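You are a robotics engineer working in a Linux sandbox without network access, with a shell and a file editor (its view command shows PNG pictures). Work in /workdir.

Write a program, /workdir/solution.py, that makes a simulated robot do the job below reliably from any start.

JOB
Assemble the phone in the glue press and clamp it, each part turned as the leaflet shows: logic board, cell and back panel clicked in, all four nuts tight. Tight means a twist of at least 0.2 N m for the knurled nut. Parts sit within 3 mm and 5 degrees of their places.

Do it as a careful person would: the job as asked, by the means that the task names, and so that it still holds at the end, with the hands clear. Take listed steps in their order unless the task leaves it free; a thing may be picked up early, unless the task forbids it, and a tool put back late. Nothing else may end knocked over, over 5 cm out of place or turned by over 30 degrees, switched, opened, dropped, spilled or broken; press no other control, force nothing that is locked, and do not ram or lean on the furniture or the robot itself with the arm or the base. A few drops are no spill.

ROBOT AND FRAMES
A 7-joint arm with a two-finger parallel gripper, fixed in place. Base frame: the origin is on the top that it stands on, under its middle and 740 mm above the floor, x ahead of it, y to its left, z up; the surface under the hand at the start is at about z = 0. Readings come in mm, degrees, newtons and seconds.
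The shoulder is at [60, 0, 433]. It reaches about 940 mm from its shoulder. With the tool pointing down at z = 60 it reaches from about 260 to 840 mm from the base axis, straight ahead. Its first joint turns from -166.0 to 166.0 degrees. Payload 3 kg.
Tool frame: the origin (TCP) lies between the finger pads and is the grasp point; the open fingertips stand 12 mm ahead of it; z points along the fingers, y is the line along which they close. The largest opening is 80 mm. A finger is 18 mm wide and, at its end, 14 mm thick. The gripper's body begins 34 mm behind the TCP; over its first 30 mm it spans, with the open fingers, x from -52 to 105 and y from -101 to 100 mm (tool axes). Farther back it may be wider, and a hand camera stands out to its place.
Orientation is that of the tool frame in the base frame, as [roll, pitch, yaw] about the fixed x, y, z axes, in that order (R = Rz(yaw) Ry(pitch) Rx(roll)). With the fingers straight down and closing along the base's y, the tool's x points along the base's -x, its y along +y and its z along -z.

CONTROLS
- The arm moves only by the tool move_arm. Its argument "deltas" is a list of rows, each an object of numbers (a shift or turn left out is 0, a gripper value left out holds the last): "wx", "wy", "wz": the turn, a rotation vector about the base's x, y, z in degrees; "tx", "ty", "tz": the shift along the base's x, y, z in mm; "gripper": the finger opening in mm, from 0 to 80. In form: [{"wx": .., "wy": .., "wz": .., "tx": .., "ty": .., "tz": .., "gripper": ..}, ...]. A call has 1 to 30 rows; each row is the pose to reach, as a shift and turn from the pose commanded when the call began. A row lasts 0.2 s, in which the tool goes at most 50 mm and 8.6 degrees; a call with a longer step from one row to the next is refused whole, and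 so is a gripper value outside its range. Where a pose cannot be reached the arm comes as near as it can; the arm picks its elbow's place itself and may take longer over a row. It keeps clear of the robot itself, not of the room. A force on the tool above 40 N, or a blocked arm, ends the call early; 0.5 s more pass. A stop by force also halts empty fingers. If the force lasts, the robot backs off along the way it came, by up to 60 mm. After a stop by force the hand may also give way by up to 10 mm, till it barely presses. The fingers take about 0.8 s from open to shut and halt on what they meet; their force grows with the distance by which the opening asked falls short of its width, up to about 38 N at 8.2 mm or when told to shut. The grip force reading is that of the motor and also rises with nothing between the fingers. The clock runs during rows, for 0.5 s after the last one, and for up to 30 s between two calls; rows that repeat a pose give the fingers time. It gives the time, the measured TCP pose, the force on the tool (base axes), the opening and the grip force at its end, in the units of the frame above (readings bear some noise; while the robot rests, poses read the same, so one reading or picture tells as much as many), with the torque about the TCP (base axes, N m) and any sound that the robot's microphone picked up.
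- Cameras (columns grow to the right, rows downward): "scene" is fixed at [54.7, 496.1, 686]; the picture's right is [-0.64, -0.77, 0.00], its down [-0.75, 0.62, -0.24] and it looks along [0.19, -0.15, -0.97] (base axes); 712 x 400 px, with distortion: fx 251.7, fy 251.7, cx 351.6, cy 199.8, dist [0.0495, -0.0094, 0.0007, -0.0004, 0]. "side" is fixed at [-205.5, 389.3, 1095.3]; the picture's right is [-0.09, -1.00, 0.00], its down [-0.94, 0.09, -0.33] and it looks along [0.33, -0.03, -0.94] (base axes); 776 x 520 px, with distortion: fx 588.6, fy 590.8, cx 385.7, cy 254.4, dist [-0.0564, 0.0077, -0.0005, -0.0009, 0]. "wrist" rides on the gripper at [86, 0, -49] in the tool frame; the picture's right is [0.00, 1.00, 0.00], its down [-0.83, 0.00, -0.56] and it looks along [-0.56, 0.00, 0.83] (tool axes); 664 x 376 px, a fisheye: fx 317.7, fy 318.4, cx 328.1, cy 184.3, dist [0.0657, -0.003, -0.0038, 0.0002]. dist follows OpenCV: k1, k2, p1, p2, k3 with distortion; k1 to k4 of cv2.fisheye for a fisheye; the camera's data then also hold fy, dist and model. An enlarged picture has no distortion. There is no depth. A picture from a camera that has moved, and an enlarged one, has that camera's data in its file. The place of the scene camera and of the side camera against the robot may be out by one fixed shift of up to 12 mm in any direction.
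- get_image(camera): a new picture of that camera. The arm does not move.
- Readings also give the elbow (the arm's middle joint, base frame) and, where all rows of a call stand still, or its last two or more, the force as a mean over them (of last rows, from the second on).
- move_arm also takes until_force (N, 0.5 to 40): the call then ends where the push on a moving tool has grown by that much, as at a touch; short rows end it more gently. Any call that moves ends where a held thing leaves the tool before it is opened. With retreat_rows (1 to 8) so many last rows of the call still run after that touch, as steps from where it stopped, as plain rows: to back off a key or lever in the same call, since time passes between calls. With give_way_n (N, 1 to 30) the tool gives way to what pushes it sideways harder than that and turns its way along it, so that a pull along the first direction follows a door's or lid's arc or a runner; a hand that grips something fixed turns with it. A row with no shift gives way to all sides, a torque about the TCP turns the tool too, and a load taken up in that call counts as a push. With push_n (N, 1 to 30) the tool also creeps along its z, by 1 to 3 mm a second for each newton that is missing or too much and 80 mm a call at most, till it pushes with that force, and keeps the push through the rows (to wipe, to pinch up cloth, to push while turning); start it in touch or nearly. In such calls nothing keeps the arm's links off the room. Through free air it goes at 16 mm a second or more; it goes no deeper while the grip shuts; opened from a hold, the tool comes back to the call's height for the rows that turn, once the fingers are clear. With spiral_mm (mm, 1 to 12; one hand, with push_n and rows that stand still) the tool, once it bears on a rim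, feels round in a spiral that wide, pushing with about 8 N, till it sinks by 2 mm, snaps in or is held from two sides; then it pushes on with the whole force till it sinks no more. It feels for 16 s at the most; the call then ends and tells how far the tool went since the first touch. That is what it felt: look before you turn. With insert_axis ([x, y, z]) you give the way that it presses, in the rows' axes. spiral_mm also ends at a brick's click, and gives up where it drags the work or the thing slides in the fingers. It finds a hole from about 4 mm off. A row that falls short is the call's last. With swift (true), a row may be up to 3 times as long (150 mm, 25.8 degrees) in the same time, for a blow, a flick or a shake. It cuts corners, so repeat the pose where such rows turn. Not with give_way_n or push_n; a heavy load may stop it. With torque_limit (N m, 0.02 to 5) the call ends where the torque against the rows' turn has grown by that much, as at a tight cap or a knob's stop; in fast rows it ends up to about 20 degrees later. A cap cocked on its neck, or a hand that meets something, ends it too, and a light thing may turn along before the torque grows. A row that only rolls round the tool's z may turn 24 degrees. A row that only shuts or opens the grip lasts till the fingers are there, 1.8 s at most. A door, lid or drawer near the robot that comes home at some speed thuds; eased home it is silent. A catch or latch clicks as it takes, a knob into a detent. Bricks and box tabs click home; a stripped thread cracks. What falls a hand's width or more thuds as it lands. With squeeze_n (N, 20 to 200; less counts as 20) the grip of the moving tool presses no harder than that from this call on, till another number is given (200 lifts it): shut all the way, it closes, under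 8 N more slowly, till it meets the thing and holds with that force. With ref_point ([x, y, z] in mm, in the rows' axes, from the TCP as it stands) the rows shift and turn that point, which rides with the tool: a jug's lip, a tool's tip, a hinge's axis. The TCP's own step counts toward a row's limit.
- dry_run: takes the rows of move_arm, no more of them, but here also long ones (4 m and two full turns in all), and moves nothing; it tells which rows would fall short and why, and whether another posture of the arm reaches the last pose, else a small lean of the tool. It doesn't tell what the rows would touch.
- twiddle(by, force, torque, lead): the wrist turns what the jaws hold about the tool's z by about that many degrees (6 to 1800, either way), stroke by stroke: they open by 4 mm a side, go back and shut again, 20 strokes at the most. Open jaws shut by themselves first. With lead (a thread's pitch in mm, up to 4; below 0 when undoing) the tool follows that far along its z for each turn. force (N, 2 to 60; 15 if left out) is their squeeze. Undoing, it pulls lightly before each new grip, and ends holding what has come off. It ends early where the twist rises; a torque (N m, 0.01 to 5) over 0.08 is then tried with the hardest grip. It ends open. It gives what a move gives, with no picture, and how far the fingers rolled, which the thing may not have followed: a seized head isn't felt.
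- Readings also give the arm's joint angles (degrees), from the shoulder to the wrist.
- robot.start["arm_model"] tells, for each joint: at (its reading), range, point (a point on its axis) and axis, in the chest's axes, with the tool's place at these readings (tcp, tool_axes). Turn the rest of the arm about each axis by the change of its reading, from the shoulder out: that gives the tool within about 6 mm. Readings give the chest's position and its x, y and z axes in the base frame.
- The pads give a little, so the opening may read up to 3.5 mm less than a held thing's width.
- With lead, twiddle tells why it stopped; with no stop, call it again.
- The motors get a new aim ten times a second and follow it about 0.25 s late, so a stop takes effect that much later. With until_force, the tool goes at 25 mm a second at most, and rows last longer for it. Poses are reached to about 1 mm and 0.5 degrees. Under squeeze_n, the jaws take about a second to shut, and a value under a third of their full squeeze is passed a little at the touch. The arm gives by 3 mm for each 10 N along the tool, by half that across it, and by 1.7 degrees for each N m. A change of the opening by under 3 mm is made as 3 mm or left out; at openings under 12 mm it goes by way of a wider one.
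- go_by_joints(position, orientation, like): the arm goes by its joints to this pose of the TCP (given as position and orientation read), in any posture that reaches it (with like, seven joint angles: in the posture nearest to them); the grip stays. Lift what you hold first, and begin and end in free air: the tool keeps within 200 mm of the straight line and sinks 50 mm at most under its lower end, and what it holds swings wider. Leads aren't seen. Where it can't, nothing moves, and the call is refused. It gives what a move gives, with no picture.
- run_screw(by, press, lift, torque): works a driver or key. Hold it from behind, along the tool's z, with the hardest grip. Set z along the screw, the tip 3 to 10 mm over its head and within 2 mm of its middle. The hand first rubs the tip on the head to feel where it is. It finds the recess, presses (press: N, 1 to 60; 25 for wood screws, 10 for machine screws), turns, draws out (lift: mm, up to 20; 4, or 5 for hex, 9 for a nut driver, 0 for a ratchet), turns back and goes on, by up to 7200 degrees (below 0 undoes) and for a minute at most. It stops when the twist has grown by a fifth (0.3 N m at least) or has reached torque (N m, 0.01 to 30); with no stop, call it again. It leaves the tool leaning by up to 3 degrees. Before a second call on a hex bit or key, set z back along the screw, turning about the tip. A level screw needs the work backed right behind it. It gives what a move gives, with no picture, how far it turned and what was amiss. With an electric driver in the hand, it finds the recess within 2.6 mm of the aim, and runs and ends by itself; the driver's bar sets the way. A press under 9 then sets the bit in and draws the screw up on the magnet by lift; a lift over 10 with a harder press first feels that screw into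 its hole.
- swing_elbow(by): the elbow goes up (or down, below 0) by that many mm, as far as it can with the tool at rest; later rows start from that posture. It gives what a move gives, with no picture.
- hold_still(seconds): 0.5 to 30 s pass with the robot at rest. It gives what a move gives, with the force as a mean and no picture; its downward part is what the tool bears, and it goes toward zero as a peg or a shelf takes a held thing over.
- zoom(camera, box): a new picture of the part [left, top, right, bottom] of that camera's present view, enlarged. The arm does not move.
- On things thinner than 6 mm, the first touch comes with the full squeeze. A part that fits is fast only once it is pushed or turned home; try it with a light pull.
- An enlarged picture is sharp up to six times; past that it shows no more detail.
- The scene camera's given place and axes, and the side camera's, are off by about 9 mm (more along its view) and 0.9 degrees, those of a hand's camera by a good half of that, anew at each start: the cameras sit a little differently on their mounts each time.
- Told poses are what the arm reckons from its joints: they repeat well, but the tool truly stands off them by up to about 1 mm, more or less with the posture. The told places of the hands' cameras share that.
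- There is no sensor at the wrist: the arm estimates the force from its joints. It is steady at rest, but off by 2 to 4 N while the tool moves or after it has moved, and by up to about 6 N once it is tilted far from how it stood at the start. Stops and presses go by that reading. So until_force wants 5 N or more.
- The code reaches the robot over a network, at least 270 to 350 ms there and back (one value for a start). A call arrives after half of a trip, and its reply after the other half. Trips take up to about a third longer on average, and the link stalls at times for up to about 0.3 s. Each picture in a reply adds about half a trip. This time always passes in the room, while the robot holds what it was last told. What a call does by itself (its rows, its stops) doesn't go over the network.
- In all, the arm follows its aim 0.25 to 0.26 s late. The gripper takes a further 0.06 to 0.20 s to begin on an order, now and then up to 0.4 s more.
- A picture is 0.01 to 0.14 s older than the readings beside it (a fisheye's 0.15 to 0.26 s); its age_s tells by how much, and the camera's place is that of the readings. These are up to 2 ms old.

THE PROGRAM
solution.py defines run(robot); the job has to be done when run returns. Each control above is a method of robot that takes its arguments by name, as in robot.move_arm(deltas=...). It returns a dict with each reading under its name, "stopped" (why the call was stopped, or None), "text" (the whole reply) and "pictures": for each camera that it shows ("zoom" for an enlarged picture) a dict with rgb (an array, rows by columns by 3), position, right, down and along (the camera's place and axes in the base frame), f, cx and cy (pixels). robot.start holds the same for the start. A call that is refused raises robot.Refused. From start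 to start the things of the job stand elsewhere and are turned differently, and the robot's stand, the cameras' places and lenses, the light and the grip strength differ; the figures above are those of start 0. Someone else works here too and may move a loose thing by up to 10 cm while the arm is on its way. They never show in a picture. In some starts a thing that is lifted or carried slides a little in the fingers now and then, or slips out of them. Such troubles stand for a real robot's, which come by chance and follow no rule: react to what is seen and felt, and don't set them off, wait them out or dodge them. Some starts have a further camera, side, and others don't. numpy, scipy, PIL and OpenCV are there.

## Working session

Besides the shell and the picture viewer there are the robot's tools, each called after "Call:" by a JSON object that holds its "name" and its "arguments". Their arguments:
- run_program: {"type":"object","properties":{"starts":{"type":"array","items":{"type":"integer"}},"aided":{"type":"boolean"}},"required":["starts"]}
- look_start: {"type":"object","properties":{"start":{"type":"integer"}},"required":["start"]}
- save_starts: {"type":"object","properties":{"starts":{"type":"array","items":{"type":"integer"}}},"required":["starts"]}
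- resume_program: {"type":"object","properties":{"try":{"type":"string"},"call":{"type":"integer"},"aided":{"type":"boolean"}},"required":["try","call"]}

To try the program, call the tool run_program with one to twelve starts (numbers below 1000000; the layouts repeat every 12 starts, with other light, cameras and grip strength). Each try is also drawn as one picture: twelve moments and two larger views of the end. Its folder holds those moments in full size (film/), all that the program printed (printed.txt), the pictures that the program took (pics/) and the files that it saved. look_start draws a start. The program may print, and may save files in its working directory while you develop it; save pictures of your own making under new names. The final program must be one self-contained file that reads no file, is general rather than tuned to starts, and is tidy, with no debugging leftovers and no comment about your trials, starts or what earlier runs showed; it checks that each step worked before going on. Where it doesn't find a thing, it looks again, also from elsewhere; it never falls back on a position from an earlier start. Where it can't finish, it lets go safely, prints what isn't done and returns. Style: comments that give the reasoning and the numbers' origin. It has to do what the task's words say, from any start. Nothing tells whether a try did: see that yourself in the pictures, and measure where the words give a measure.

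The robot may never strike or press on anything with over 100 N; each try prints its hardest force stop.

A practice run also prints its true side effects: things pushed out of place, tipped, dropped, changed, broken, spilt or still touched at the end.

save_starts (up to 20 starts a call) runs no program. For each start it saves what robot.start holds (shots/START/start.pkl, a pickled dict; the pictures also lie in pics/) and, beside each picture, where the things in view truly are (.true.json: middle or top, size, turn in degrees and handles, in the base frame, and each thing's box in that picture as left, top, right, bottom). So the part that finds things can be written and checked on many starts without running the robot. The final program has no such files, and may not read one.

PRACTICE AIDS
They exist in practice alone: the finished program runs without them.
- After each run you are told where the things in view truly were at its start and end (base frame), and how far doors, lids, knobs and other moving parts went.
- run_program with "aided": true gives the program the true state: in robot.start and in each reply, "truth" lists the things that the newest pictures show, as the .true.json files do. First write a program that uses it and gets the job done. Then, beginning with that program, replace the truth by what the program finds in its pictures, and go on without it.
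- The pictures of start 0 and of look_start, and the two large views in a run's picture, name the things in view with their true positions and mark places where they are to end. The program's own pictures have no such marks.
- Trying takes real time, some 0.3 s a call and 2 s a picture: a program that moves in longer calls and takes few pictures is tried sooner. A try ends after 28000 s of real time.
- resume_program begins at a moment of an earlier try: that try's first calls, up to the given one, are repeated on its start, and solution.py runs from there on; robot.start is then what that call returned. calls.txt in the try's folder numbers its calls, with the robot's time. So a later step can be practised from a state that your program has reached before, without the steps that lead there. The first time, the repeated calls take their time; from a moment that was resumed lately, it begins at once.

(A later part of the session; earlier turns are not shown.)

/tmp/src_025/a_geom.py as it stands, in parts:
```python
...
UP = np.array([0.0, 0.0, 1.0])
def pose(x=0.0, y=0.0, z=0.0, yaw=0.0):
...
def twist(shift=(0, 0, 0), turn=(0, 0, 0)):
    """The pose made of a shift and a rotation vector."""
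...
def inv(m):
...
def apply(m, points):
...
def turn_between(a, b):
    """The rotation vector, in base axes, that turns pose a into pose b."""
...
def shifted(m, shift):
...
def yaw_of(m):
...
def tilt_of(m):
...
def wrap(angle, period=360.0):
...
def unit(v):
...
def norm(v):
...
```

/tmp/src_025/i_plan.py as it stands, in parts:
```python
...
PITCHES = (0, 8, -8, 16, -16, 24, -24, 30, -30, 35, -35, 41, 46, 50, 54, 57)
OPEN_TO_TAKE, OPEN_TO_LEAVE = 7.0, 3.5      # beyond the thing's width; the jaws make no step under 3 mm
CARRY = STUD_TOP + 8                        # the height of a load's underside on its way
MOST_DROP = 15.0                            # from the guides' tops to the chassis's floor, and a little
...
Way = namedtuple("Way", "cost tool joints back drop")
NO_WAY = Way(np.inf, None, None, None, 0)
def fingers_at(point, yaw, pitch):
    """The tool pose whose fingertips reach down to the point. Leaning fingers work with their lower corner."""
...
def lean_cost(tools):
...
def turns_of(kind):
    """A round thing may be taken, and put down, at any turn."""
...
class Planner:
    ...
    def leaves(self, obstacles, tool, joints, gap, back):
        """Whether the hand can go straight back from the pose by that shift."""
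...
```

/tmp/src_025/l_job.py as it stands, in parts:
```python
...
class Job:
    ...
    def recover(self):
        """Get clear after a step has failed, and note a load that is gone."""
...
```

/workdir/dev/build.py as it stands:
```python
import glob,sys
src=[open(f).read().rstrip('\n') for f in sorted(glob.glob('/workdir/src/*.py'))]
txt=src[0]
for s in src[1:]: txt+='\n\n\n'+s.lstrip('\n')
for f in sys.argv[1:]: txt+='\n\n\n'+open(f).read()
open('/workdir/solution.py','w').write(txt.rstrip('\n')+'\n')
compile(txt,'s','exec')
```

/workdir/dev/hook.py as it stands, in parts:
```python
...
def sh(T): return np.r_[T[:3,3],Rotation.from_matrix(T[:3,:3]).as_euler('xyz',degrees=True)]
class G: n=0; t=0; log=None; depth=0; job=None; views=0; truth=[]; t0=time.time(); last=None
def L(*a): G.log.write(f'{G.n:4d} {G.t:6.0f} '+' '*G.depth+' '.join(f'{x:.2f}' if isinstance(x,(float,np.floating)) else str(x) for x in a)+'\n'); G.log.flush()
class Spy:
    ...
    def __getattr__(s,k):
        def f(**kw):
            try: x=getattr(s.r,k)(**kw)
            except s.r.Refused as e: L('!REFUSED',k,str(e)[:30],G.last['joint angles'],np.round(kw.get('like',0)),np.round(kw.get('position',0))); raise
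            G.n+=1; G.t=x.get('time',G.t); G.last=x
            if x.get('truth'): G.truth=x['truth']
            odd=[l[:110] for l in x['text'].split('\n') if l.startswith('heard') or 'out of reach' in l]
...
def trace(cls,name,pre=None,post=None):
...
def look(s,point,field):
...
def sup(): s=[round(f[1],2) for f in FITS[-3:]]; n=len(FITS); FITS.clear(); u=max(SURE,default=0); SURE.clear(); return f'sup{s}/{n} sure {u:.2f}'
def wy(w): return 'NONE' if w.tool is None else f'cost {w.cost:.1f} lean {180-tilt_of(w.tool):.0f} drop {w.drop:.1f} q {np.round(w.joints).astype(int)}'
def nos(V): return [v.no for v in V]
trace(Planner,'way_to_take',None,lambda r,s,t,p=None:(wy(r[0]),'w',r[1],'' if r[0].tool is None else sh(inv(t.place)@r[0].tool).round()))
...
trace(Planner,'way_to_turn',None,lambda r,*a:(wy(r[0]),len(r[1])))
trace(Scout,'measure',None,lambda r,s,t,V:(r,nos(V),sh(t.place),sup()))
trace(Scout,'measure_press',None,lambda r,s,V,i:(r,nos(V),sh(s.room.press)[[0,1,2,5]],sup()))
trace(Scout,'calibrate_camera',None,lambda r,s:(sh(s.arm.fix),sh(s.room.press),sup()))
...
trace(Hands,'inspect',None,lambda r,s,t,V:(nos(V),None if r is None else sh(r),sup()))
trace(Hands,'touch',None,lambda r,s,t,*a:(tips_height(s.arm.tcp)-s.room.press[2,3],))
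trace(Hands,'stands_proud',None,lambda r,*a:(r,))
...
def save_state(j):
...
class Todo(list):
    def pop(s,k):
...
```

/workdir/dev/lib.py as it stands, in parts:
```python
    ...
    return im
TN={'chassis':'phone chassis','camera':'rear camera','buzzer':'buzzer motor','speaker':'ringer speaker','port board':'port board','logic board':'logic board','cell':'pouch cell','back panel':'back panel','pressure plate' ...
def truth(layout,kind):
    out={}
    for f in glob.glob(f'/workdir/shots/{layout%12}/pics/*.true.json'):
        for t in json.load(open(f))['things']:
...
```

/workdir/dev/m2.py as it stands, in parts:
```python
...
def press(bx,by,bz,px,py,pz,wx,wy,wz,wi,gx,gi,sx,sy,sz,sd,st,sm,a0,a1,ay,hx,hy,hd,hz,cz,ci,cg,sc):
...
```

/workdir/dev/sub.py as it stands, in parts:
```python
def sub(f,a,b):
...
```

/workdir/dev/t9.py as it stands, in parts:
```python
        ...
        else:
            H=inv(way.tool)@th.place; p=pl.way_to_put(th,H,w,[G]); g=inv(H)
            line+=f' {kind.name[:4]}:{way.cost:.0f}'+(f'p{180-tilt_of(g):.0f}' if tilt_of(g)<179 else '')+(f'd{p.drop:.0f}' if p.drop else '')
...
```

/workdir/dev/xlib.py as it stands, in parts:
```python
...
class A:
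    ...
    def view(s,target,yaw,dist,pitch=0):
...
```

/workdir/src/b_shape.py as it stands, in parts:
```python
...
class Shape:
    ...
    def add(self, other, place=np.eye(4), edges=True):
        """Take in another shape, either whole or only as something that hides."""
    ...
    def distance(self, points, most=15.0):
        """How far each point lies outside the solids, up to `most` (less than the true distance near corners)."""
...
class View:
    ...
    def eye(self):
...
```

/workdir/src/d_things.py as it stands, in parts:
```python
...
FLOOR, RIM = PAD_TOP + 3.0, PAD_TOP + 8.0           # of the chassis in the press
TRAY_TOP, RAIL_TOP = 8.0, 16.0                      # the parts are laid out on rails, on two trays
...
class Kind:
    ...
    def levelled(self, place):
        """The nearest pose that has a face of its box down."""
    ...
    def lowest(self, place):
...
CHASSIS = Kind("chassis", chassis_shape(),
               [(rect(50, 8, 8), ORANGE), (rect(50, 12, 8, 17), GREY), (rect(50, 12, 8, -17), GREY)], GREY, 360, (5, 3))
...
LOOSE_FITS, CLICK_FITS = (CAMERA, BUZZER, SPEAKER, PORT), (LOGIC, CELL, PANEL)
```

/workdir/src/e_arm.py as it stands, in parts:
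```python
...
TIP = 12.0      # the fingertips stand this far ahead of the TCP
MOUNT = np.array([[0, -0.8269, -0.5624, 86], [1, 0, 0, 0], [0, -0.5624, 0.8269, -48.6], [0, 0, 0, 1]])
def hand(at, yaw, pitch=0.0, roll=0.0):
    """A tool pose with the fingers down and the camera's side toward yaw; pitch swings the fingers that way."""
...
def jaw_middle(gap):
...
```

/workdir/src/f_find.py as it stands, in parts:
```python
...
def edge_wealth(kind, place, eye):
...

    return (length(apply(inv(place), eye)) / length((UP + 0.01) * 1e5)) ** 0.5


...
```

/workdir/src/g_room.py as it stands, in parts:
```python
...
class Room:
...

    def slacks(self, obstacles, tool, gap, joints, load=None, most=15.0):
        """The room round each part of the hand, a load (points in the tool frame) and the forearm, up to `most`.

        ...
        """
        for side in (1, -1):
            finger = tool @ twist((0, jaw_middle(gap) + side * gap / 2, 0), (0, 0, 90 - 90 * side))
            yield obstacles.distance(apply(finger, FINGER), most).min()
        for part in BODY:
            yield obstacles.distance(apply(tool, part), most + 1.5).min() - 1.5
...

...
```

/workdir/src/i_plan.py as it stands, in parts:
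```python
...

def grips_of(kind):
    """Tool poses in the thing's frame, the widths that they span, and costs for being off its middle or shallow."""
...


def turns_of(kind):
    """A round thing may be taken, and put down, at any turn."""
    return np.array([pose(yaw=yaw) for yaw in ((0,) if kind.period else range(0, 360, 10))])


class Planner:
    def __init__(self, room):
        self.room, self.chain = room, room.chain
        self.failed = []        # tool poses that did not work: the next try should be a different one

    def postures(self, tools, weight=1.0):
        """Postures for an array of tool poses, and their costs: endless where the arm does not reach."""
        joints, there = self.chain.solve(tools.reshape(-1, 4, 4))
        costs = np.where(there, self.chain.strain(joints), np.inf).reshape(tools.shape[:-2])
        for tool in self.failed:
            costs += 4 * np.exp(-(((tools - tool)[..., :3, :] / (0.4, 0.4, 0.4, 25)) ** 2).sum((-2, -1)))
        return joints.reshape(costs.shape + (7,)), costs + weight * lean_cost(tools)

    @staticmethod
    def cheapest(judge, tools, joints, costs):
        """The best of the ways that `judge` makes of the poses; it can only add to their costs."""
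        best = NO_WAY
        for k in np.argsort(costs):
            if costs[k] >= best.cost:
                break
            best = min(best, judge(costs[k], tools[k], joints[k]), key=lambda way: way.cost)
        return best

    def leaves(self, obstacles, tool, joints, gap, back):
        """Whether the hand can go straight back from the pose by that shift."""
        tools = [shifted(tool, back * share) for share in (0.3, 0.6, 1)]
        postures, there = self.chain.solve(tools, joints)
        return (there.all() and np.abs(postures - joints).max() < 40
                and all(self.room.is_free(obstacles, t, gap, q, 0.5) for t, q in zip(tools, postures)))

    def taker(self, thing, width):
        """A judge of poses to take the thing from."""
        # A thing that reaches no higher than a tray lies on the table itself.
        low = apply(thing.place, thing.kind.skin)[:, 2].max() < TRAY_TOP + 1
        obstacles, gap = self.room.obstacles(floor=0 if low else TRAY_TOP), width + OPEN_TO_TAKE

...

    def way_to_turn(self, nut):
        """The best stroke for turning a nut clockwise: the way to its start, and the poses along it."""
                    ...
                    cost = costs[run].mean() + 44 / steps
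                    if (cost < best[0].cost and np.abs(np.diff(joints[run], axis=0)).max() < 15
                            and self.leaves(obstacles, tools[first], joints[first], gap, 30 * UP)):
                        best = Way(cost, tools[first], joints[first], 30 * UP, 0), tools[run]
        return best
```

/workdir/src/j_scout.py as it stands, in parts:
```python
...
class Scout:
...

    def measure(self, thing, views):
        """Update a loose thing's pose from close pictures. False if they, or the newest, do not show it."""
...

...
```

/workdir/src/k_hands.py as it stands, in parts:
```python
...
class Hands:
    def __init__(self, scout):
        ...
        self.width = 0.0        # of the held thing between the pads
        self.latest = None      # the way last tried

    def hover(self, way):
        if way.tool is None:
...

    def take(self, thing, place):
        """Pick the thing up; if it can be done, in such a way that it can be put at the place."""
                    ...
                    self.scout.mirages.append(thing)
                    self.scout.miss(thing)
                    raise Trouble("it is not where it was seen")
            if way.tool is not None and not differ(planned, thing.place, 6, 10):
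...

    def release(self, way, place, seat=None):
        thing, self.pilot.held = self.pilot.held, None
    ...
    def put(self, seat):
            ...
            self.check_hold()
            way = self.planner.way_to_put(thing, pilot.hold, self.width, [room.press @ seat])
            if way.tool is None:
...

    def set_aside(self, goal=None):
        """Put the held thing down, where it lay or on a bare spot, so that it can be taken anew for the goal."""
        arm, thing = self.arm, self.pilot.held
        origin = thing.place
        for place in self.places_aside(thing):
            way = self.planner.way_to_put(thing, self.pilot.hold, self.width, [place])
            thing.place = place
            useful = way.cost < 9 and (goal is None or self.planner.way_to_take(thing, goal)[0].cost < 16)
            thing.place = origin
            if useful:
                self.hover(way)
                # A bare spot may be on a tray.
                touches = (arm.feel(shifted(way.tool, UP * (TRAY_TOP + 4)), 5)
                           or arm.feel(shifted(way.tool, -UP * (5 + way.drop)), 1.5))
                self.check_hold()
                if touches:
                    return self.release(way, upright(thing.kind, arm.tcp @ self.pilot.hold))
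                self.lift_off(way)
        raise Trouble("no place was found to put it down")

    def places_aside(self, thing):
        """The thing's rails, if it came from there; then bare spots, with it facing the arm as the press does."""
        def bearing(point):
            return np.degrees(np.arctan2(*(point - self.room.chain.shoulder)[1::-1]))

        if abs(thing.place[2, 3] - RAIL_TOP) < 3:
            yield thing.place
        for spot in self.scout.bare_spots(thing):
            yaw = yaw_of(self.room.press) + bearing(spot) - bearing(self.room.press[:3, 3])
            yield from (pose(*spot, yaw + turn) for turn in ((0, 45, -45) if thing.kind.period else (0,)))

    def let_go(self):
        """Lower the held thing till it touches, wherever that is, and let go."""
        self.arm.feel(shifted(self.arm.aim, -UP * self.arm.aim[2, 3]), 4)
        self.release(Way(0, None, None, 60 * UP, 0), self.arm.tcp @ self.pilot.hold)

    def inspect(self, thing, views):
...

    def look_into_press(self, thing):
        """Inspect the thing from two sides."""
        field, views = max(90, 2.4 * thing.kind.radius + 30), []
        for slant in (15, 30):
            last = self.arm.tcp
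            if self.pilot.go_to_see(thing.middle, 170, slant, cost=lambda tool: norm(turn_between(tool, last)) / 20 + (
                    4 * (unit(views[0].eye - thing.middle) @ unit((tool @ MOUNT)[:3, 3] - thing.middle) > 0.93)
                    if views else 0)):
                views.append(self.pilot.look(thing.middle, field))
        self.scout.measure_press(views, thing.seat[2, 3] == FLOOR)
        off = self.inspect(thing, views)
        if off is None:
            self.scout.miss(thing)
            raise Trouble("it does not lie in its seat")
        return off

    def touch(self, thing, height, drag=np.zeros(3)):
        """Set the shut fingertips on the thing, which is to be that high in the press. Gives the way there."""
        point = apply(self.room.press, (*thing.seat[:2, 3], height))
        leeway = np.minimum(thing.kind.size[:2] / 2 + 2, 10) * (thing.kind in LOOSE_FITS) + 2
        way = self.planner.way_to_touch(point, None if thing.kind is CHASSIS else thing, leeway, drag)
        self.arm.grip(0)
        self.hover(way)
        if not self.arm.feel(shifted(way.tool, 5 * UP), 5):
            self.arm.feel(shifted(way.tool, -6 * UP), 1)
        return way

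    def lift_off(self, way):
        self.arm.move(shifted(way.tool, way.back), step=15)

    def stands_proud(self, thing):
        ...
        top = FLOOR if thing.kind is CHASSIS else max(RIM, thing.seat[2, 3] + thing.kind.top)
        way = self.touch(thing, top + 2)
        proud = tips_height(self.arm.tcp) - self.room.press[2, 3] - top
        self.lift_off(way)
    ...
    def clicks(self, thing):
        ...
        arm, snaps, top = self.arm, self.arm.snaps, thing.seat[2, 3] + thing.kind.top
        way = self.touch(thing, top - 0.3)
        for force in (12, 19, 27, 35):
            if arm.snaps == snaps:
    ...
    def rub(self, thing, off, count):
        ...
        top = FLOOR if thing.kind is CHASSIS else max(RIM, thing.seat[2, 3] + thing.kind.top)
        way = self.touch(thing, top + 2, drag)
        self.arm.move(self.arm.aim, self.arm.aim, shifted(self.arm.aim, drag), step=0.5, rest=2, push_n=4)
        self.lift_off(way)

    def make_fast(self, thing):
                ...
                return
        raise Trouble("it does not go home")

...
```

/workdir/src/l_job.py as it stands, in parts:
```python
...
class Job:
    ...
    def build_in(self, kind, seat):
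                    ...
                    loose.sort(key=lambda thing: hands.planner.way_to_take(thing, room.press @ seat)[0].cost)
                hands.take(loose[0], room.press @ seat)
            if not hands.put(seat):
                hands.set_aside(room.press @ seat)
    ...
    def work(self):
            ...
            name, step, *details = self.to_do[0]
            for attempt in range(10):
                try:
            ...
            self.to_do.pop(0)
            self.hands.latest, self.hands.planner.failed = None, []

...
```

```bash
cd /workdir; python3 - <<'E'
exec(open('dev/sub.py').read())
s=open('src/i_plan.py').read()
a=s.index('def grips_of('); b=s.index('    def way_to_turn')
s=s[:a]+'''def turns_of(kind):
    """A round thing may be taken, and put down, at any turn."""
    return np.array([pose(yaw=yaw) for yaw in ((0,) if kind.period else range(0, 360, 10))])


def spans_of(kind, place):
    """Where the fingers can span a thing that lies so.

    Each span is a frame in the top face with y across the thing, the length and the width there, the bites and a cost.
    """
    faces = [(0, 0, 0), (180, 0, 0), (0, 90, 0)] + [(0, -90, 0), (90, 0, 0), (-90, 0, 0)] * bool(kind.period)
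    for turn in faces:
        face = twist(kind.middle, turn)
        if (place @ turns_of(kind) @ face)[:, 2, 2].max() > 0.5:
            size = np.abs(kind.size @ face[:3, :3])
            bites = (min(size[2] - 0.3, size[2] / 2 + 4),) if any(turn) else kind.bites
            for yaw in (0, 90, 180, 270) if kind.period else (0, 180) if turn[1] else (0,):
                length, width = size[1::-1] if yaw % 180 else size[:2]
                yield face @ pose(0, 0, size[2] / 2, yaw), length * bool(kind.period or turn[1]), width, bites, 0
    for yaw, x, y, width in kind.chips if place[2, 2] > 0.5 else ():
        yield from ((pose(x, y, kind.top, yaw + turn), 0, width, (kind.top - 2.4,), 4) for turn in (0, 180))


def grips_of(kind, place, pitches=PITCHES):
    """Tool poses in the thing's frame, the widths that they span, and costs for being off its middle or shallow."""
    found = []
    for frame, length, width, bites, cost in spans_of(kind, place):
        step = 3 if length < 40 else 6
        steps = int(max(0, length / 2 - 3) / step)
        for off in np.arange(-steps, steps + 1) * step if width + OPEN_TO_TAKE < 80 else ():
            for pitch in pitches:
                for rank, bite in enumerate(bites):
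                    tool = frame @ fingers_at((off, 0, -bite), 0, pitch) @ twist((0, -jaw_middle(width), 0))
                    found.append((tool, round(width, 2), cost + 4 * abs(off) / (length or 1) + 1.6 * rank ** 3))
    return [np.array(column) for column in zip(*found)]


def tipped_by(kind, places):
    """The angles between these poses and the right way up."""
    return np.degrees(np.arccos(np.clip((places[..., 2, :3] @ kind.ups.T).max(-1), -1, 1)))


def least_tip(kind, grips):
    """How near to the right way up a hand at the table's level can bring a thing that it holds so."""
    hands = np.array([hand((0, 0, 0), 0, pitch, roll) for pitch in range(-38, 59, 4) for roll in (-20, 0, 20)])
    return tipped_by(kind, hands[:, None] @ np.linalg.inv(grips)).min(0)


class Planner:
    def __init__(self, room):
        self.room, self.chain = room, room.chain
        self.dice = np.random.default_rng(0)
        self.failed = []        # tool poses that did not work: the next try should be a different one

    def postures(self, tools, weight=1.0):
        """Postures for an array of tool poses, and their costs: endless where the arm does not reach."""
        joints, costs = np.zeros(tools.shape[:-2] + (7,)), np.full(tools.shape[:-2], np.inf)
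        sane = (tools[..., 2, 2] < 0.1) & (np.abs(tools[..., 2, 1]) < 0.7)      # else the palm is under the table
        if sane.any():
            joints[sane], there = self.chain.solve(tools[sane])
            costs[sane] = np.where(there, self.chain.strain(joints[sane]), np.inf)
        for tool in self.failed:
            costs += 4 * np.exp(-(((tools - tool)[..., :3, :] / (0.4, 0.4, 0.4, 25)) ** 2).sum((-2, -1)))
        return joints, costs + weight * lean_cost(tools)

    @staticmethod
    def cheapest(judge, tools, joints, costs):
        """The best of the ways that `judge` makes of the poses; it can only add to their costs."""
        best = NO_WAY
        for k in np.argsort(costs):
            if costs[k] >= best.cost:
                break
            best = min(best, judge(costs[k], tools[k], joints[k]), key=lambda way: way.cost)
        return best

    def way(self, cost, obstacles, tool, joints, gap, back, drop=0):
        """The way to a pose, if the hand can go straight back from it by that shift.

        Near its own mount the robot keeps a clearance that is only roughly known, so being there costs.
        """
        tools = [shifted(tool, back * share) for share in (0, 0.3, 0.6, 1)]
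        postures, there = self.chain.solve(tools, joints)
        if not (there.all() and np.abs(postures - joints).max() < 40
                and all(self.room.is_free(obstacles, t, gap, q, 0.5) for t, q in zip(tools[1:], postures[1:]))):
            return NO_WAY
        slack = min(min(self.room.slacks(self.room.stand, t, gap, q, most=8)) for t, q in zip(tools, postures))
        return Way(cost + (8 - slack) / 3, tool, joints, back, drop)

    def taker(self, thing, width):
        """A judge of poses to take the thing from."""
        # The trays' outlines are not known. The hand keeps above their level if it can, else above the thing's own.
        low, gap = max(0, thing.kind.lowest(thing.place)), width + OPEN_TO_TAKE
        floors = [TRAY_TOP] * bool(2 * thing.middle[2] - low > TRAY_TOP + 2) + [low] * bool(low < TRAY_TOP - 1)
        rooms = [self.room.obstacles(floor=floor) for floor in floors or [low]]

        def judge(cost, tool, joints):
            raised = shifted(tool, UP * thing.stray)        # the fingertips may touch what a stray thing lies on
            for k, obstacles in enumerate(rooms):
                if self.room.is_free(obstacles, raised, gap, joints, 1):
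                    cost += 2 * k + (3 - min(self.room.slacks(obstacles, raised, gap, joints, most=3))) / 2
                    backs = [way * max(40, (CARRY - thing.place[2, 3]) / max(way[2], 0.6)) for way in (UP, -tool[:3, 2])]
                    best = self.way(cost, obstacles, tool, joints, gap, backs[0])
                    return best if best.cost < cost + 0.1 else min(
                        best, self.way(cost + 0.1, obstacles, tool, joints, gap, backs[1]), key=lambda way: way.cost)
            return NO_WAY
        return judge

    def putter(self, thing, height, width):
        """A judge of poses to put the thing down from. Where the fingers have no room, they let go higher up."""
        obstacles, gap = self.room.obstacles(thing, 0), width + OPEN_TO_LEAVE + 1.5

        def judge(cost, tool, joints):
            def free(drop):
                return self.room.is_free(obstacles, shifted(tool, UP * drop), gap, joints, 0.7)

            low, drop = 0.0, 0.0 if free(0) else MOST_DROP
            if drop and not free(drop):
                return NO_WAY
            while drop - low > 0.3:
                low, drop = (low, (low + drop) / 2) if free((low + drop) / 2) else ((low + drop) / 2, drop)
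            back = UP * max(25, CARRY - height - drop)
            return self.way(cost + 0.4 * drop, obstacles, shifted(tool, UP * drop), joints, gap, back, drop)
        return judge

    def poses_to_put(self, kind, place, grips):
        """For each grip, all the tool poses that have the thing at the place."""
        ends = [twist(kind.middle, (90 - 90 * up[2], 0, 0)) @ twist(-kind.middle) for up in kind.ups]
        tools = np.concatenate([place @ turns_of(kind) @ end @ grips[:, None] for end in ends], 1)
        return (tools, *self.postures(tools, 2))

    def way_to_take(self, thing, place=None):
        """The best way to take the thing, with the cost of then putting it at the place, and the width held.

        Without a place, it is to be held so that it can be put down the right way up, or as nearly so as can be.
        """
        kind = thing.kind
        grips, widths, costs = grips_of(kind, thing.place)
        takes = thing.place @ turns_of(kind) @ grips[:, None]
        takes = (takes, *self.postures(takes))
        if place is None:
            costs = costs + least_tip(kind, grips) / 4
        least = costs + takes[2].min(1)
        if place is not None:
            puts = self.poses_to_put(kind, place, grips)
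            least += puts[2].min(1)
            putters = {width: self.putter(thing, place[2, 3], width) for width in set(widths)}
        takers = {width: self.taker(thing, width) for width in set(widths)}
        best = NO_WAY, 0
        for k in np.argsort(least):
            if least[k] >= best[0].cost:
                break
            way = self.cheapest(takers[widths[k]], *(part[k] for part in takes))
            cost = costs[k] + way.cost
            if place is not None and cost < best[0].cost:
                cost += self.cheapest(putters[widths[k]], *(part[k] for part in puts)).cost
            if cost < best[0].cost:
                best = way._replace(cost=cost), widths[k]
        return best

    def way_to_put(self, thing, hold, width, place):
        """The best way to put the thing, as it is held, at the place."""
        puts = self.poses_to_put(thing.kind, place, inv(hold)[None])
        return self.cheapest(self.putter(thing, place[2, 3], width), *(part[0] for part in puts))

    def way_to_tip(self, thing, hold, width, spot):
        """The best way to set a thing that is held the wrong way up on the spot, so that it falls over toward the right."""
        kind = thing.kind
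        tools = [hand(spot, yaw, pitch, roll) for yaw in range(0, 360, 30) for pitch in range(-44, 90, 4)
                 for roll in (0, -12, 12, -24, 24, -36, 36)]
        tools = np.array([shifted(tool, np.r_[(spot - apply(tool @ hold, kind.middle))[:2], -kind.lowest(tool @ hold)])
                          for tool in tools])
        joints, costs = self.postures(tools, 0)
        costs += tipped_by(kind, tools @ hold) / 2 + 4 * np.abs(tools[:, 2, 1])
        return self.cheapest(self.putter(thing, 0, width), tools, joints, costs)

    def way_to_touch(self, spot, without, leeway, drag=np.zeros(3)):
        """The best way to set the shut fingertips on a spot, or within the leeway of it along its x and y."""
        obstacles, point = self.room.obstacles(without, 0), spot[:3, 3]
        tools = np.array([hand(point, yaw_of(spot) + turn, pitch) @ twist((9 * np.sign(pitch), 0, -TIP))
                          for turn in range(0, 360, 30) for pitch in PITCHES[:11]])
        joints, costs = self.postures(tools, 4)
        shifts = np.dstack(np.meshgrid(*(np.linspace(-x, x, 5) for x in leeway), [0])).reshape(-1, 3)
        shifts = apply(pose(yaw=yaw_of(spot)), np.unique(shifts, axis=0))
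        shares = np.linspace(0, 1, int(norm(drag) / 8) + 2)

        def judge(cost, tool, joints):
            free = all(self.room.is_free(obstacles, shifted(tool, drag * share), 0, joints, 1.5) for share in shares)
            return self.way(cost, obstacles, tool, joints, 0, UP * max(20, CARRY - point[2])) if free else NO_WAY

        return self.cheapest(judge, [shifted(tool, shift) for tool in tools for shift in shifts],
                             np.repeat(joints, len(shifts), 0),
                             (costs[:, None] + np.linalg.norm(shifts, axis=1) / 4).ravel())

    def drags(self, thing):
        """Shifts, the best first, that bring a hemmed-in or leaning thing to lie flat with room for the fingers."""
        kind, others = thing.kind, self.room.screen(thing)
        flat = kind.levelled(thing.place)
        low, downhill = kind.lowest(thing.place), np.cross(turn_between(flat, thing.place), UP)
        # Its outline is taken 1 mm small, for it may touch what hems it in.
        outline = apply(flat, (kind.skin - kind.middle) * (1 - 2 / kind.size) + kind.middle)
        grips, widths, costs = grips_of(kind, flat, (0,))
        found = []
        for bearing in range(0, 360, 20):
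            way, level = pose(yaw=bearing)[:3, 0], 2 * (kind.lowest(flat) - low) + low
            for length in np.arange(2, 2 * kind.radius + 40, 2):
                heights = np.maximum(others.heights(outline + way * length), min(low, TRAY_TOP))
                if heights.max() > level + 1:
                    break
                level = heights.max()
                if length < 12 or length % 6 == 0:
                    place = shifted(flat, way * length + UP * (level + 1 - kind.lowest(flat)))
                    room = max(self.room.finger_slack(others, tool, width + OPEN_TO_TAKE, 4) - cost / 4
                               for grip, width, cost in zip(grips, widths, costs) if cost % 4 == 0
                               for tool in (place @ turns_of(kind)[::3] @ grip) if abs(tool[2, 1]) < 0.3)
                    # What it leans on or lies against may be a rail or a tray's edge, which are not known.
                    away = min(1, length / (1.5 * kind.radius)) * (1.5 + 2 * unit(downhill) @ way * (norm(downhill) > 4))
                    steady = (heights > level - 1).mean()
                    found.append((room + away + 3 * steady - length / 60, way * length))
        luck = self.dice.random(18) * 1.5
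        return [shift for _, shift in sorted(
            found, key=lambda f: -f[0] - luck[int(np.degrees(np.arctan2(f[1][1], f[1][0])) % 360 / 20 + 0.5) % 18])]

'''+s[b:]
s=s.replace('''                    if (cost < best[0].cost and np.abs(np.diff(joints[run], axis=0)).max() < 15
                            and self.leaves(obstacles, tools[first], joints[first], gap, 30 * UP)):
                        best = Way(cost, tools[first], joints[first], 30 * UP, 0), tools[run]
''','''                    if cost < best[0].cost and np.abs(np.diff(joints[run], axis=0)).max() < 15:
                        way = self.way(cost, obstacles, tools[first], joints[first], gap, 30 * UP)
                        best = (way, tools[run]) if way.cost < best[0].cost else best
''')
# a tidier form of the chance in drags
s=s.replace('''            way, level = pose(yaw=bearing)[:3, 0], 2 * (kind.lowest(flat) - low) + low
''','''            way, level, luck = pose(yaw=bearing)[:3, 0], 2 * kind.lowest(flat) - low, 1.5 * self.dice.random()
''').replace('''room + away + 3 * steady - length / 60, way * length))
        luck = self.dice.random(18) * 1.5
        return [shift for _, shift in sorted(
            found, key=lambda f: -f[0] - luck[int(np.degrees(np.arctan2(f[1][1], f[1][0])) % 360 / 20 + 0.5) % 18])]
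''','''room + away + 3 * steady + luck - length / 60, way * length))
        return [shift for _, shift in sorted(found, key=lambda f: -f[0])]
''')
open('src/i_plan.py','w').write(s)

sub('src/g_room.py','''    def slacks(self''','''    @staticmethod
    def finger_slack(obstacles, tool, gap, most):
        fingers = [tool @ twist((0, jaw_middle(gap) + side * gap / 2, 0), (0, 0, 90 - 90 * side)) for side in (1, -1)]
        return min(obstacles.distance(apply(finger, FINGER), most).min() for finger in fingers)

    def slacks(self''')
sub('src/g_room.py','''        for side in (1, -1):
            finger = tool @ twist((0, jaw_middle(gap) + side * gap / 2, 0), (0, 0, 90 - 90 * side))
            yield obstacles.distance(apply(finger, FINGER), most).min()
''','''        yield self.finger_slack(obstacles, tool, gap, most)
''')

s=open('src/k_hands.py').read()
a=s.index('    def take('); b=s.index('    def release(')
s=s[:a]+'''    def take(self, thing, seat):
        """Pick the thing up; if it can be done, in such a way that it can be put in the seat."""
        field, views, goal = 2.4 * thing.kind.radius + 40, [], self.room.press @ seat
        for _ in range(5):
            way, self.width = self.planner.way_to_take(thing, goal)
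            if way.tool is None:
                way, self.width = self.planner.way_to_take(thing)
            if way.tool is None and len(views) > 1 or thing.fumbles >= (2 if thing.stray else 4):
                self.drag(thing)
                raise Trouble("it had to be dragged clear")
            planned = thing.place
            if way.tool is None or thing.stray and not views:
                views = self.scout.close_views(thing, 200, field)
            else:
                self.arm.grip(self.width + OPEN_TO_TAKE)
                if len(views) < 2:
                    views += self.peek(way, thing.middle, field)
                    if self.scout.measure(thing, views) and differ(planned, thing.place, 6, 10):
                        continue
                self.hover(way)
                views.append(self.pilot.look(thing.middle, field))
            if not self.scout.measure(thing, views[-3:]):
                # It may have been moved between the pictures.
                views, planned = views[-1:], np.eye(4)
                if not self.scout.measure(thing, views):
                    self.scout.mirages.append(thing)
                    self.scout.miss(thing)
                    raise Trouble("it is not where it was seen")
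            if self.fell_home(thing, seat):
                return
            if self.latest is way and not differ(planned, thing.place, 6, 10):
                way = self.planner.taker(thing, self.width)(0, thing.place @ inv(planned) @ way.tool, way.joints)
                if way.tool is not None:
                    return self.grasp(thing, way)
        thing.fumbles += 1
        raise Trouble("no way was found to take it")

    def fell_home(self, thing, seat):
        """Take a thing that has fallen into its seat, or all but, as put there; but once only."""
        kind, off = thing.kind, inv(self.room.press @ seat) @ thing.place
        near = (norm(off[:2, 3]) < 3 and abs(off[2, 3]) < 4 and tilt_of(off) < 20
                and abs(wrap(yaw_of(off), kind.period or 1)) < 8)
        if near and not self.chanced:
            thing.place, thing.seat, self.chanced = self.room.press @ seat, seat, True
        return thing.seat is not None

    def grasp(self, thing, way):
        arm, back = self.arm, unit(way.back)
        thing.fumbles += 1
        arm.move(shifted(way.tool, 30 * back), step=15, rest=0)
        if not arm.feel(shifted(way.tool, 5 * back), 4) and not arm.settle(way.tool, back, 0.6):
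            if thing.stray and tips_height(way.tool) < thing.kind.lowest(thing.place) + 2.5 and thing.kind.top < 4.4:
                arm.feel(shifted(arm.aim, -1.5 * UP), 0.5)      # a thin thing is only caught right at the floor
        if norm(arm.tcp[:3, 3] - way.tool[:3, 3]) > 2:
            arm.move(shifted(way.tool, way.back), step=10)
            raise Trouble("the fingers met something beside it")
        arm.grip(0)
        if not self.holds():
            arm.grip(self.width + OPEN_TO_TAKE)
            arm.move(shifted(way.tool, way.back), step=10)
            raise Trouble("the fingers did not shut on it")
        self.pilot.held, self.pilot.hold, thing.fumbles = thing, inv(arm.tcp) @ thing.place, 0
        arm.move(shifted(arm.aim, way.back), step=10)
        self.check_hold()

    def drag(self, thing):
        """With the fingertips on it, draw a thing that can't be taken to where it can. It is then to be found anew."""
        points = apply(thing.place, thing.kind.skin)
        top = points[np.linalg.norm((points - thing.middle)[:, :2], axis=1) < 9, 2].max()
        spot, leeway = pose(*thing.middle[:2], top, yaw_of(thing.place)), np.full(2, min(10, thing.kind.radius))
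        for shift in self.planner.drags(thing)[:24:3]:
            way = self.planner.way_to_touch(spot, thing, leeway, shift)
            if way.tool is not None:
                self.slide(way, shift, 3)
                thing.place = shifted(thing.place, shift)
                break
        self.scout.miss(thing)
        self.planner.failed, self.latest = [], None

'''+s[b:]
s=s.replace("self.planner.way_to_put(thing, pilot.hold, self.width, [room.press @ seat])","self.planner.way_to_put(thing, pilot.hold, self.width, room.press @ seat)")
s=s.replace('''        self.latest = None      # the way last tried
''','''        self.latest = None      # the way last tried
        self.chanced = False    # whether the thing now being built in has once been left where it fell
''')
a=s.index('    def set_aside('); b=s.index('    def places_aside(')
s=s[:a]+'''    def set_aside(self, goal=None):
        """Put the held thing down, where it lay or on a bare spot, so that it can be taken anew for the goal."""
        thing, hold = self.pilot.held, self.pilot.hold
        origin = thing.place
        if least_tip(thing.kind, inv(hold)[None])[0] > 12:
            return self.tip_over()
        for place in self.places_aside(thing):
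            way = self.planner.way_to_put(thing, hold, self.width, place)
            thing.place, thing.stray = place, thing.stray or place is not origin
            useful = way.cost < 14 and (goal is None or self.planner.way_to_take(thing, goal)[0].cost < 18)
            thing.place = origin
            if useful and self.set_down(way):
                return
        self.tip_over()

    def tip_over(self):
        """Set the held thing down as nearly the right way up as the hand can; it is to be found anew as it falls."""
        thing = self.pilot.held
        for spot in self.scout.bare_spots(thing):
            way = self.planner.way_to_tip(thing, self.pilot.hold, self.width, spot)
            if way.tool is not None and self.set_down(way):
                return self.scout.miss(thing)
        raise Trouble("no place was found to put it down")

    def set_down(self, way):
        """Lower the held thing by feel, for a bare spot may be on a tray, and let go. False if nothing bears it."""
        self.hover(way)
        borne = (self.arm.feel(shifted(way.tool, UP * (TRAY_TOP + 4)), 5)
                 or self.arm.feel(shifted(way.tool, -UP * 5 * (not way.drop)), 1.5) or way.drop > 0)
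        if borne:
            self.release(way, shifted(self.arm.tcp @ self.pilot.hold, -UP * way.drop))
        else:
            self.lift_off(way)
        return borne

'''+s[b:]
s=s.replace("        if abs(thing.place[2, 3] - RAIL_TOP) < 3:\n","        if not thing.stray:\n")
a=s.index('    def look_into_press('); b=s.index('    def lift_off(')
s=s[:a]+'''    def look_into_press(self, thing):
        """Inspect the thing from two sides."""
        views = self.scout.close_views(thing, 170, max(90, 2.4 * thing.kind.radius + 30))
        self.scout.measure_press(views, thing.seat[2, 3] == FLOOR)
        off = self.inspect(thing, views)
        if off is None:
            self.scout.miss(thing)
            raise Trouble("it does not lie in its seat")
        return off

    def way_onto(self, thing, height, drag=np.zeros(3)):
        """The way to set the shut fingertips on a built-in thing, which is to be that high in the press."""
        leeway = np.minimum(thing.kind.size[:2] / 2 + 2, 10) * (thing.kind in LOOSE_FITS) + 2
        return self.planner.way_to_touch(self.room.press @ pose(*thing.seat[:2, 3], height),
                                         None if thing.kind is CHASSIS else thing, leeway, drag)

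    def touch(self, way):
        self.arm.grip(0)
        self.hover(way)
        if not self.arm.feel(shifted(way.tool, 5 * UP), 5):
            self.arm.feel(shifted(way.tool, -6 * UP), 1)

    def slide(self, way, shift, step):
        """Draw along what the fingertips come down on: they grip it better than it grips what it lies on."""
        self.touch(way)
        self.arm.move(self.arm.aim, self.arm.aim, shifted(self.arm.aim, shift), step=step, rest=2, push_n=4)
        self.arm.move(shifted(way.tool, shift + way.back), step=15)

'''+s[b:]
s=s.replace('''        way = self.touch(thing, top + 2)
''','''        way = self.way_onto(thing, top + 2)
        self.touch(way)
''').replace('''        way = self.touch(thing, top - 0.3)
''','''        way = self.way_onto(thing, top - 0.3)
        self.touch(way)
''').replace('''        way = self.touch(thing, top + 2, drag)
        self.arm.move(self.arm.aim, self.arm.aim, shifted(self.arm.aim, drag), step=0.5, rest=2, push_n=4)
        self.lift_off(way)
''','''        self.slide(self.way_onto(thing, top + 2, drag), drag, 0.5)
''').replace('''        raise Trouble("it does not go home")''','''        self.scout.miss(thing)
        raise Trouble("it does not go home")''')
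open('src/k_hands.py','w').write(s)
sub('src/j_scout.py','''    def measure(self, thing''','''    def close_views(self, thing, distance, field):
        """Pictures of the thing along two lines of sight, with little turning of the hand."""
        views = []

        def cost(tool):
            sight = unit((tool @ MOUNT)[:3, 3] - thing.middle)
            return (norm(turn_between(tool, self.arm.tcp)) / 20
                    + 4 * any(unit(view.eye - thing.middle) @ sight > 0.93 for view in views))

        for slant in (15, 30):
            if self.pilot.go_to_see(thing.middle, distance, slant, cost=cost):
                views.append(self.pilot.look(thing.middle, field))
        return views

    def measure(self, thing''')
sub('src/l_job.py','''                hands.take(loose[0], room.press @ seat)
            if not hands.put(seat):''','''                hands.take(loose[0], seat)
            elif not hands.put(seat):''')
sub('src/l_job.py','''self.hands.latest, self.hands.planner.failed = None, []''','''self.hands.latest, self.hands.chanced, self.hands.planner.failed = None, False, []''')
sub('src/l_job.py','range(10)','range(16)')
# hook
sub('dev/hook.py',"G.last['joint angles'],np.round","G.q,np.round")
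sub('dev/hook.py',"G.last=x\n","G.last=x; G.q=x.get('joint angles',getattr(G,'q',0))\n")
sub('dev/hook.py',"trace(Hands,'touch',None,lambda r,s,t,*a:","trace(Hands,'drag',lambda s,t:())\ntrace(Hands,'tip_over',lambda s:())\ntrace(Hands,'slide',lambda s,w,x,st:(x,))\ntrace(Planner,'way_to_tip',None,lambda r,s,t,h,*a:(wy(r),'' if r.tool is None else tipped_by(t.kind,r.tool@h)))\ntrace(Hands,'touch',None,lambda r,s,*a:")
sub('dev/hook.py',"(r,nos(V),sh(t.place),sup()))\ntrace(Scout,'measure_press'","(r,nos(V),sh(t.place),sup(),tru(t) if t.stray else ''))\ntrace(Scout,'measure_press'")
sub('dev/hook.py',"def nos(V)","""TN={'chassis':'phone chassis','camera':'rear camera','buzzer':'buzzer motor','speaker':'ringer speaker','port board':'port board','logic board':'logic board','cell':'pouch cell','back panel':'back panel','pressure plate':'pressure plate','bar':'clamp bar','sleeve':'stop sleeve','nut':'knurled nut'}
def trus(kind,near): return sorted((x for x in G.truth if x['name']==TN[kind.name]),key=lambda x:norm(x['centre']-near))
def tru(t): return ''.join(f"TRUE {np.array(x['centre']).astype(int)} t{x['tilt']} y{x['yaw']:.0f}" for x in trus(t.kind,t.middle)[:1])
def nos(V)""")
sub('dev/t9.py',"pl.way_to_put(th,H,w,[G])","pl.way_to_put(th,H,w,G)")
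sub('src/f_find.py','''    return (length(apply(inv(place), eye)) / length((UP + 0.01) * 1e5)) ** 0.5
''','''    own, faces = apply(inv(place), eye), kind.size.prod() / kind.size
    area = np.abs(unit(own - kind.middle)) @ faces / faces[2]
    return (length(own) / length((UP + 0.01) * 1e5)) ** 0.5 * min(1, area) ** 0.25
''')
E
(OMP_NUM_THREADS=1 python3 dev/t9.py 5 8 > /tmp/o1 2>&1 &) ; OMP_NUM_THREADS=1 python3 dev/t9.py 4 6 7; sleep 20; cat /tmp/o1
```

```text
4 24  chas:0 came:5d12 buzz:3d5 spea:5d12 port:5d13 logi:5d13 cell:2d4 back:2p8 pres:0 slee:0 slee:2p8 slee:0 slee:0 bar:2 bar:1 nut:1 nut:3p24 nut:5p24 nut:5p24
6 33  chas:0 came:5d12 buzz:3d5 spea:5d12 port:5d13 logi:5d13 cell:2d4 back:2p8 pres:0 slee:0 slee:0 slee:0 slee:0 bar:3p8 bar:1 nut:5p8 nut:1 nut:6p30 nut:0
7 11  chas:1 came:9p24d12 buzz:10p35d6 spea:7p8d12 port:8p8d13 logi:9p16d13 cell:4d4 back:1 pres:1 slee:0 slee:1 slee:4p16 slee:0 bar:2 bar:0 nut:2p8 nut:2p8 nut:7p30 nut:1
5 15  chas:0 came:5d12 buzz:3d5 spea:5d12 port:5d13 logi:5d13 cell:2d4 back:6p16d3 pres:0 slee:17p54 slee:3p16 slee:1 slee:0 bar:2 bar:1 nut:3p8 nut:5p24 nut:2p8 nut:1
8 22  chas:NONE(1) came:9p24d12 buzz:7p24d6 spea:8p16d12 port:8p8d13 logi:11p24d13 cell:6p16d3 back:13p16d10 pres:7p16d3 slee:3p16 slee:5p24 slee:14p35 slee:1p8 bar:5p24 bar:3 nut:4p16 nut:4p16 nut:8p16 nut:2p8
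```

```bash
cd /workdir; cat > dev/drop.py <<'E'
# ---- development: drop each part once on its way (even starts mod 24 < 12) or turn it over (else), and let the program recover
import re
S=int(re.findall(r'start(\d+)',os.getcwd())[0]); RNG=np.random.default_rng(S+int(os.path.basename(os.getcwd())[:3])*1000); FLIP=(S//12)%2==1
STOP_AT=8
class D: left=None; done=set(); data=[]
def shots(job,thing,near):
    sc,p=job.scout,job.pilot; V=[]
    t=trus(thing.kind,near)
    p.go_to_see(np.r_[near[:2],10],300,0); V.append(p.look(np.r_[near[:2],10],330))
    t=trus(thing.kind,near)
    if t: L('## DROPPED',thing.kind.name,'from',near.round(),'press',apply(inv(job.room.press),t[0]['centre']).round(),'TRUE',t[0]['centre'],'t',t[0]['tilt'],'y',t[0]['yaw'],V[0].no)
    else: L('## DROPPED',thing.kind.name,'unseen')
    save_state(job)
_gbj=Arm.go_by_joints
def slip(s):
    job=G.job; s.grip(0); D.left=None; D.pending=(job.pilot.held,apply(s.tcp@job.pilot.hold,job.pilot.held.kind.middle)); raise Trouble('SLIP')
def gbj(s,goal,like):
    if D.left is not None and G.job.pilot.held:
        q=np.linspace(s.joints,like,200); T=G.job.room.chain.forward(q)[0]; d=np.r_[0,np.cumsum(np.linalg.norm(np.diff(T[:,:3,3],axis=0),axis=1))]
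        if d[-1]>D.left:
            n=int(np.searchsorted(d,D.left)); cost=d/RNG.uniform(18,40)+np.arange(200)*np.abs(q[1]-q[0]).max()/7
            ks=[int(np.searchsorted(cost,c)) for c in np.arange(cost[n],0,-1)][::-1]
            if len(ks)>20: _gbj(s,T[ks[-20]],q[ks[-20]]); ks=ks[-19:]
            more=[min(199,int(np.searchsorted(cost,cost[n]+c))) for c in (1,2)]
            rows=s.rows([T[k] for k in ks+more])
            for r in rows[-2:]: r['gripper']=min(80.,s.gap+14)
            try: s.note(s.robot.move_arm(deltas=rows))
            except s.robot.Refused: s.grip(min(80,s.gap+14))
            s.aim=s.tcp; slip(s)
        D.left-=d[-1]
    return _gbj(s,goal,like)
Arm.go_by_joints=gbj
_mh2=Scout.measure_hold
def mh2(s):
    if D.left is not None: s.arm.grip(min(80,s.arm.gap+14)); slip(s.arm)
    return _mh2(s)
Scout.measure_hold=mh2
_rec=Job.recover
def rec(j):
    _rec(j)
    if getattr(D,'pending',None): p,D.pending=D.pending,None; shots(j,*p)
Job.recover=rec
_take=Hands.take
def take(s,thing,seat):
    kind=thing.kind; first=id(seat) not in D.done and (kind is not CHASSIS or RNG.random()<.3 and not FLIP)
    if first and FLIP:
        ups=kind.ups; kind.ups=-ups if len(ups)==1 else np.array([(1.,0,0),(-1,0,0)]) if kind.period else np.array([pose(yaw=y)[:3,0] for y in range(0,360,10)])
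        old=Planner.way_to_take; s.planner.way_to_take=lambda t,p=None: old(s.planner,t)
        try: _take(s,thing,seat); D.done.add(id(seat)); s.tip_over()
        finally: kind.ups=ups; del s.planner.way_to_take
        D.pending=(thing,thing.middle); s.latest=None; raise Trouble('FLIPPED')
    _take(s,thing,seat)
    if first and s.pilot.held:
        D.done.add(id(seat)); far=norm((s.arm.tcp[:3,3]-s.room.press[:3,3])[:2])
        D.left=RNG.uniform(15,far+30) if RNG.random()<.55 else max(15,far+RNG.uniform(-110,110))
Hands.take=take
def seek(s,kind):
    count,near,s.last_seen=len(s.room.of(kind)),s.last_seen,None
    if near is not None:
        for distance,slant in ((300,0),(330,30)):
            spot=np.r_[near[:2],10]
            if s.pilot.go_to_see(spot,distance,slant):
                s.take_stock([s.pilot.look(spot,330)],[kind],True)
                if len(s.room.of(kind))>count:
                    t=s.room.of(kind)[-1]; L('seek found',t.middle,tilt_of(t.place),tru(t))
                    x=trus(kind,t.middle)
                    if x and norm(x[0]['centre'][:2]-t.middle[:2])>12: L('!! WRONG FIND'); s.close_views(Thing(kind,pose(*x[0]['centre'])),200,2.4*kind.radius+40)
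                    return
    L('!! SEEK FAILED'); x=trus(kind,near if near is not None else np.zeros(3))
    if x: s.close_views(Thing(kind,pose(*x[0]['centre'])),200,2.4*kind.radius+40)
    raise GiveUp
Scout.seek=seek
class GiveUp(Exception): pass
def work2(j):
    G.job=j; j.to_do=Todo(j.to_do); save_state(j)
    while j.to_do:
        name,step,*details=j.to_do[0]
        for attempt in range(8):
            try: step(*details); break
            except GiveUp: L('!! GAVE UP',name); break
            except (Trouble,j.arm.robot.Refused) as t:
                L('trouble:',t)
                try: j.recover()
                except Trouble: pass
        else: L('!! GAVE UP',name)
        if j.pilot.held: j.hands.let_go()
        D.left=None; j.to_do.pop(0); j.hands.latest,j.hands.chanced,j.hands.planner.failed=None,False,[]
Job.work=work2
E
python3 dev/build.py dev/hook.py dev/drop.py
```

```text
(no output)
```

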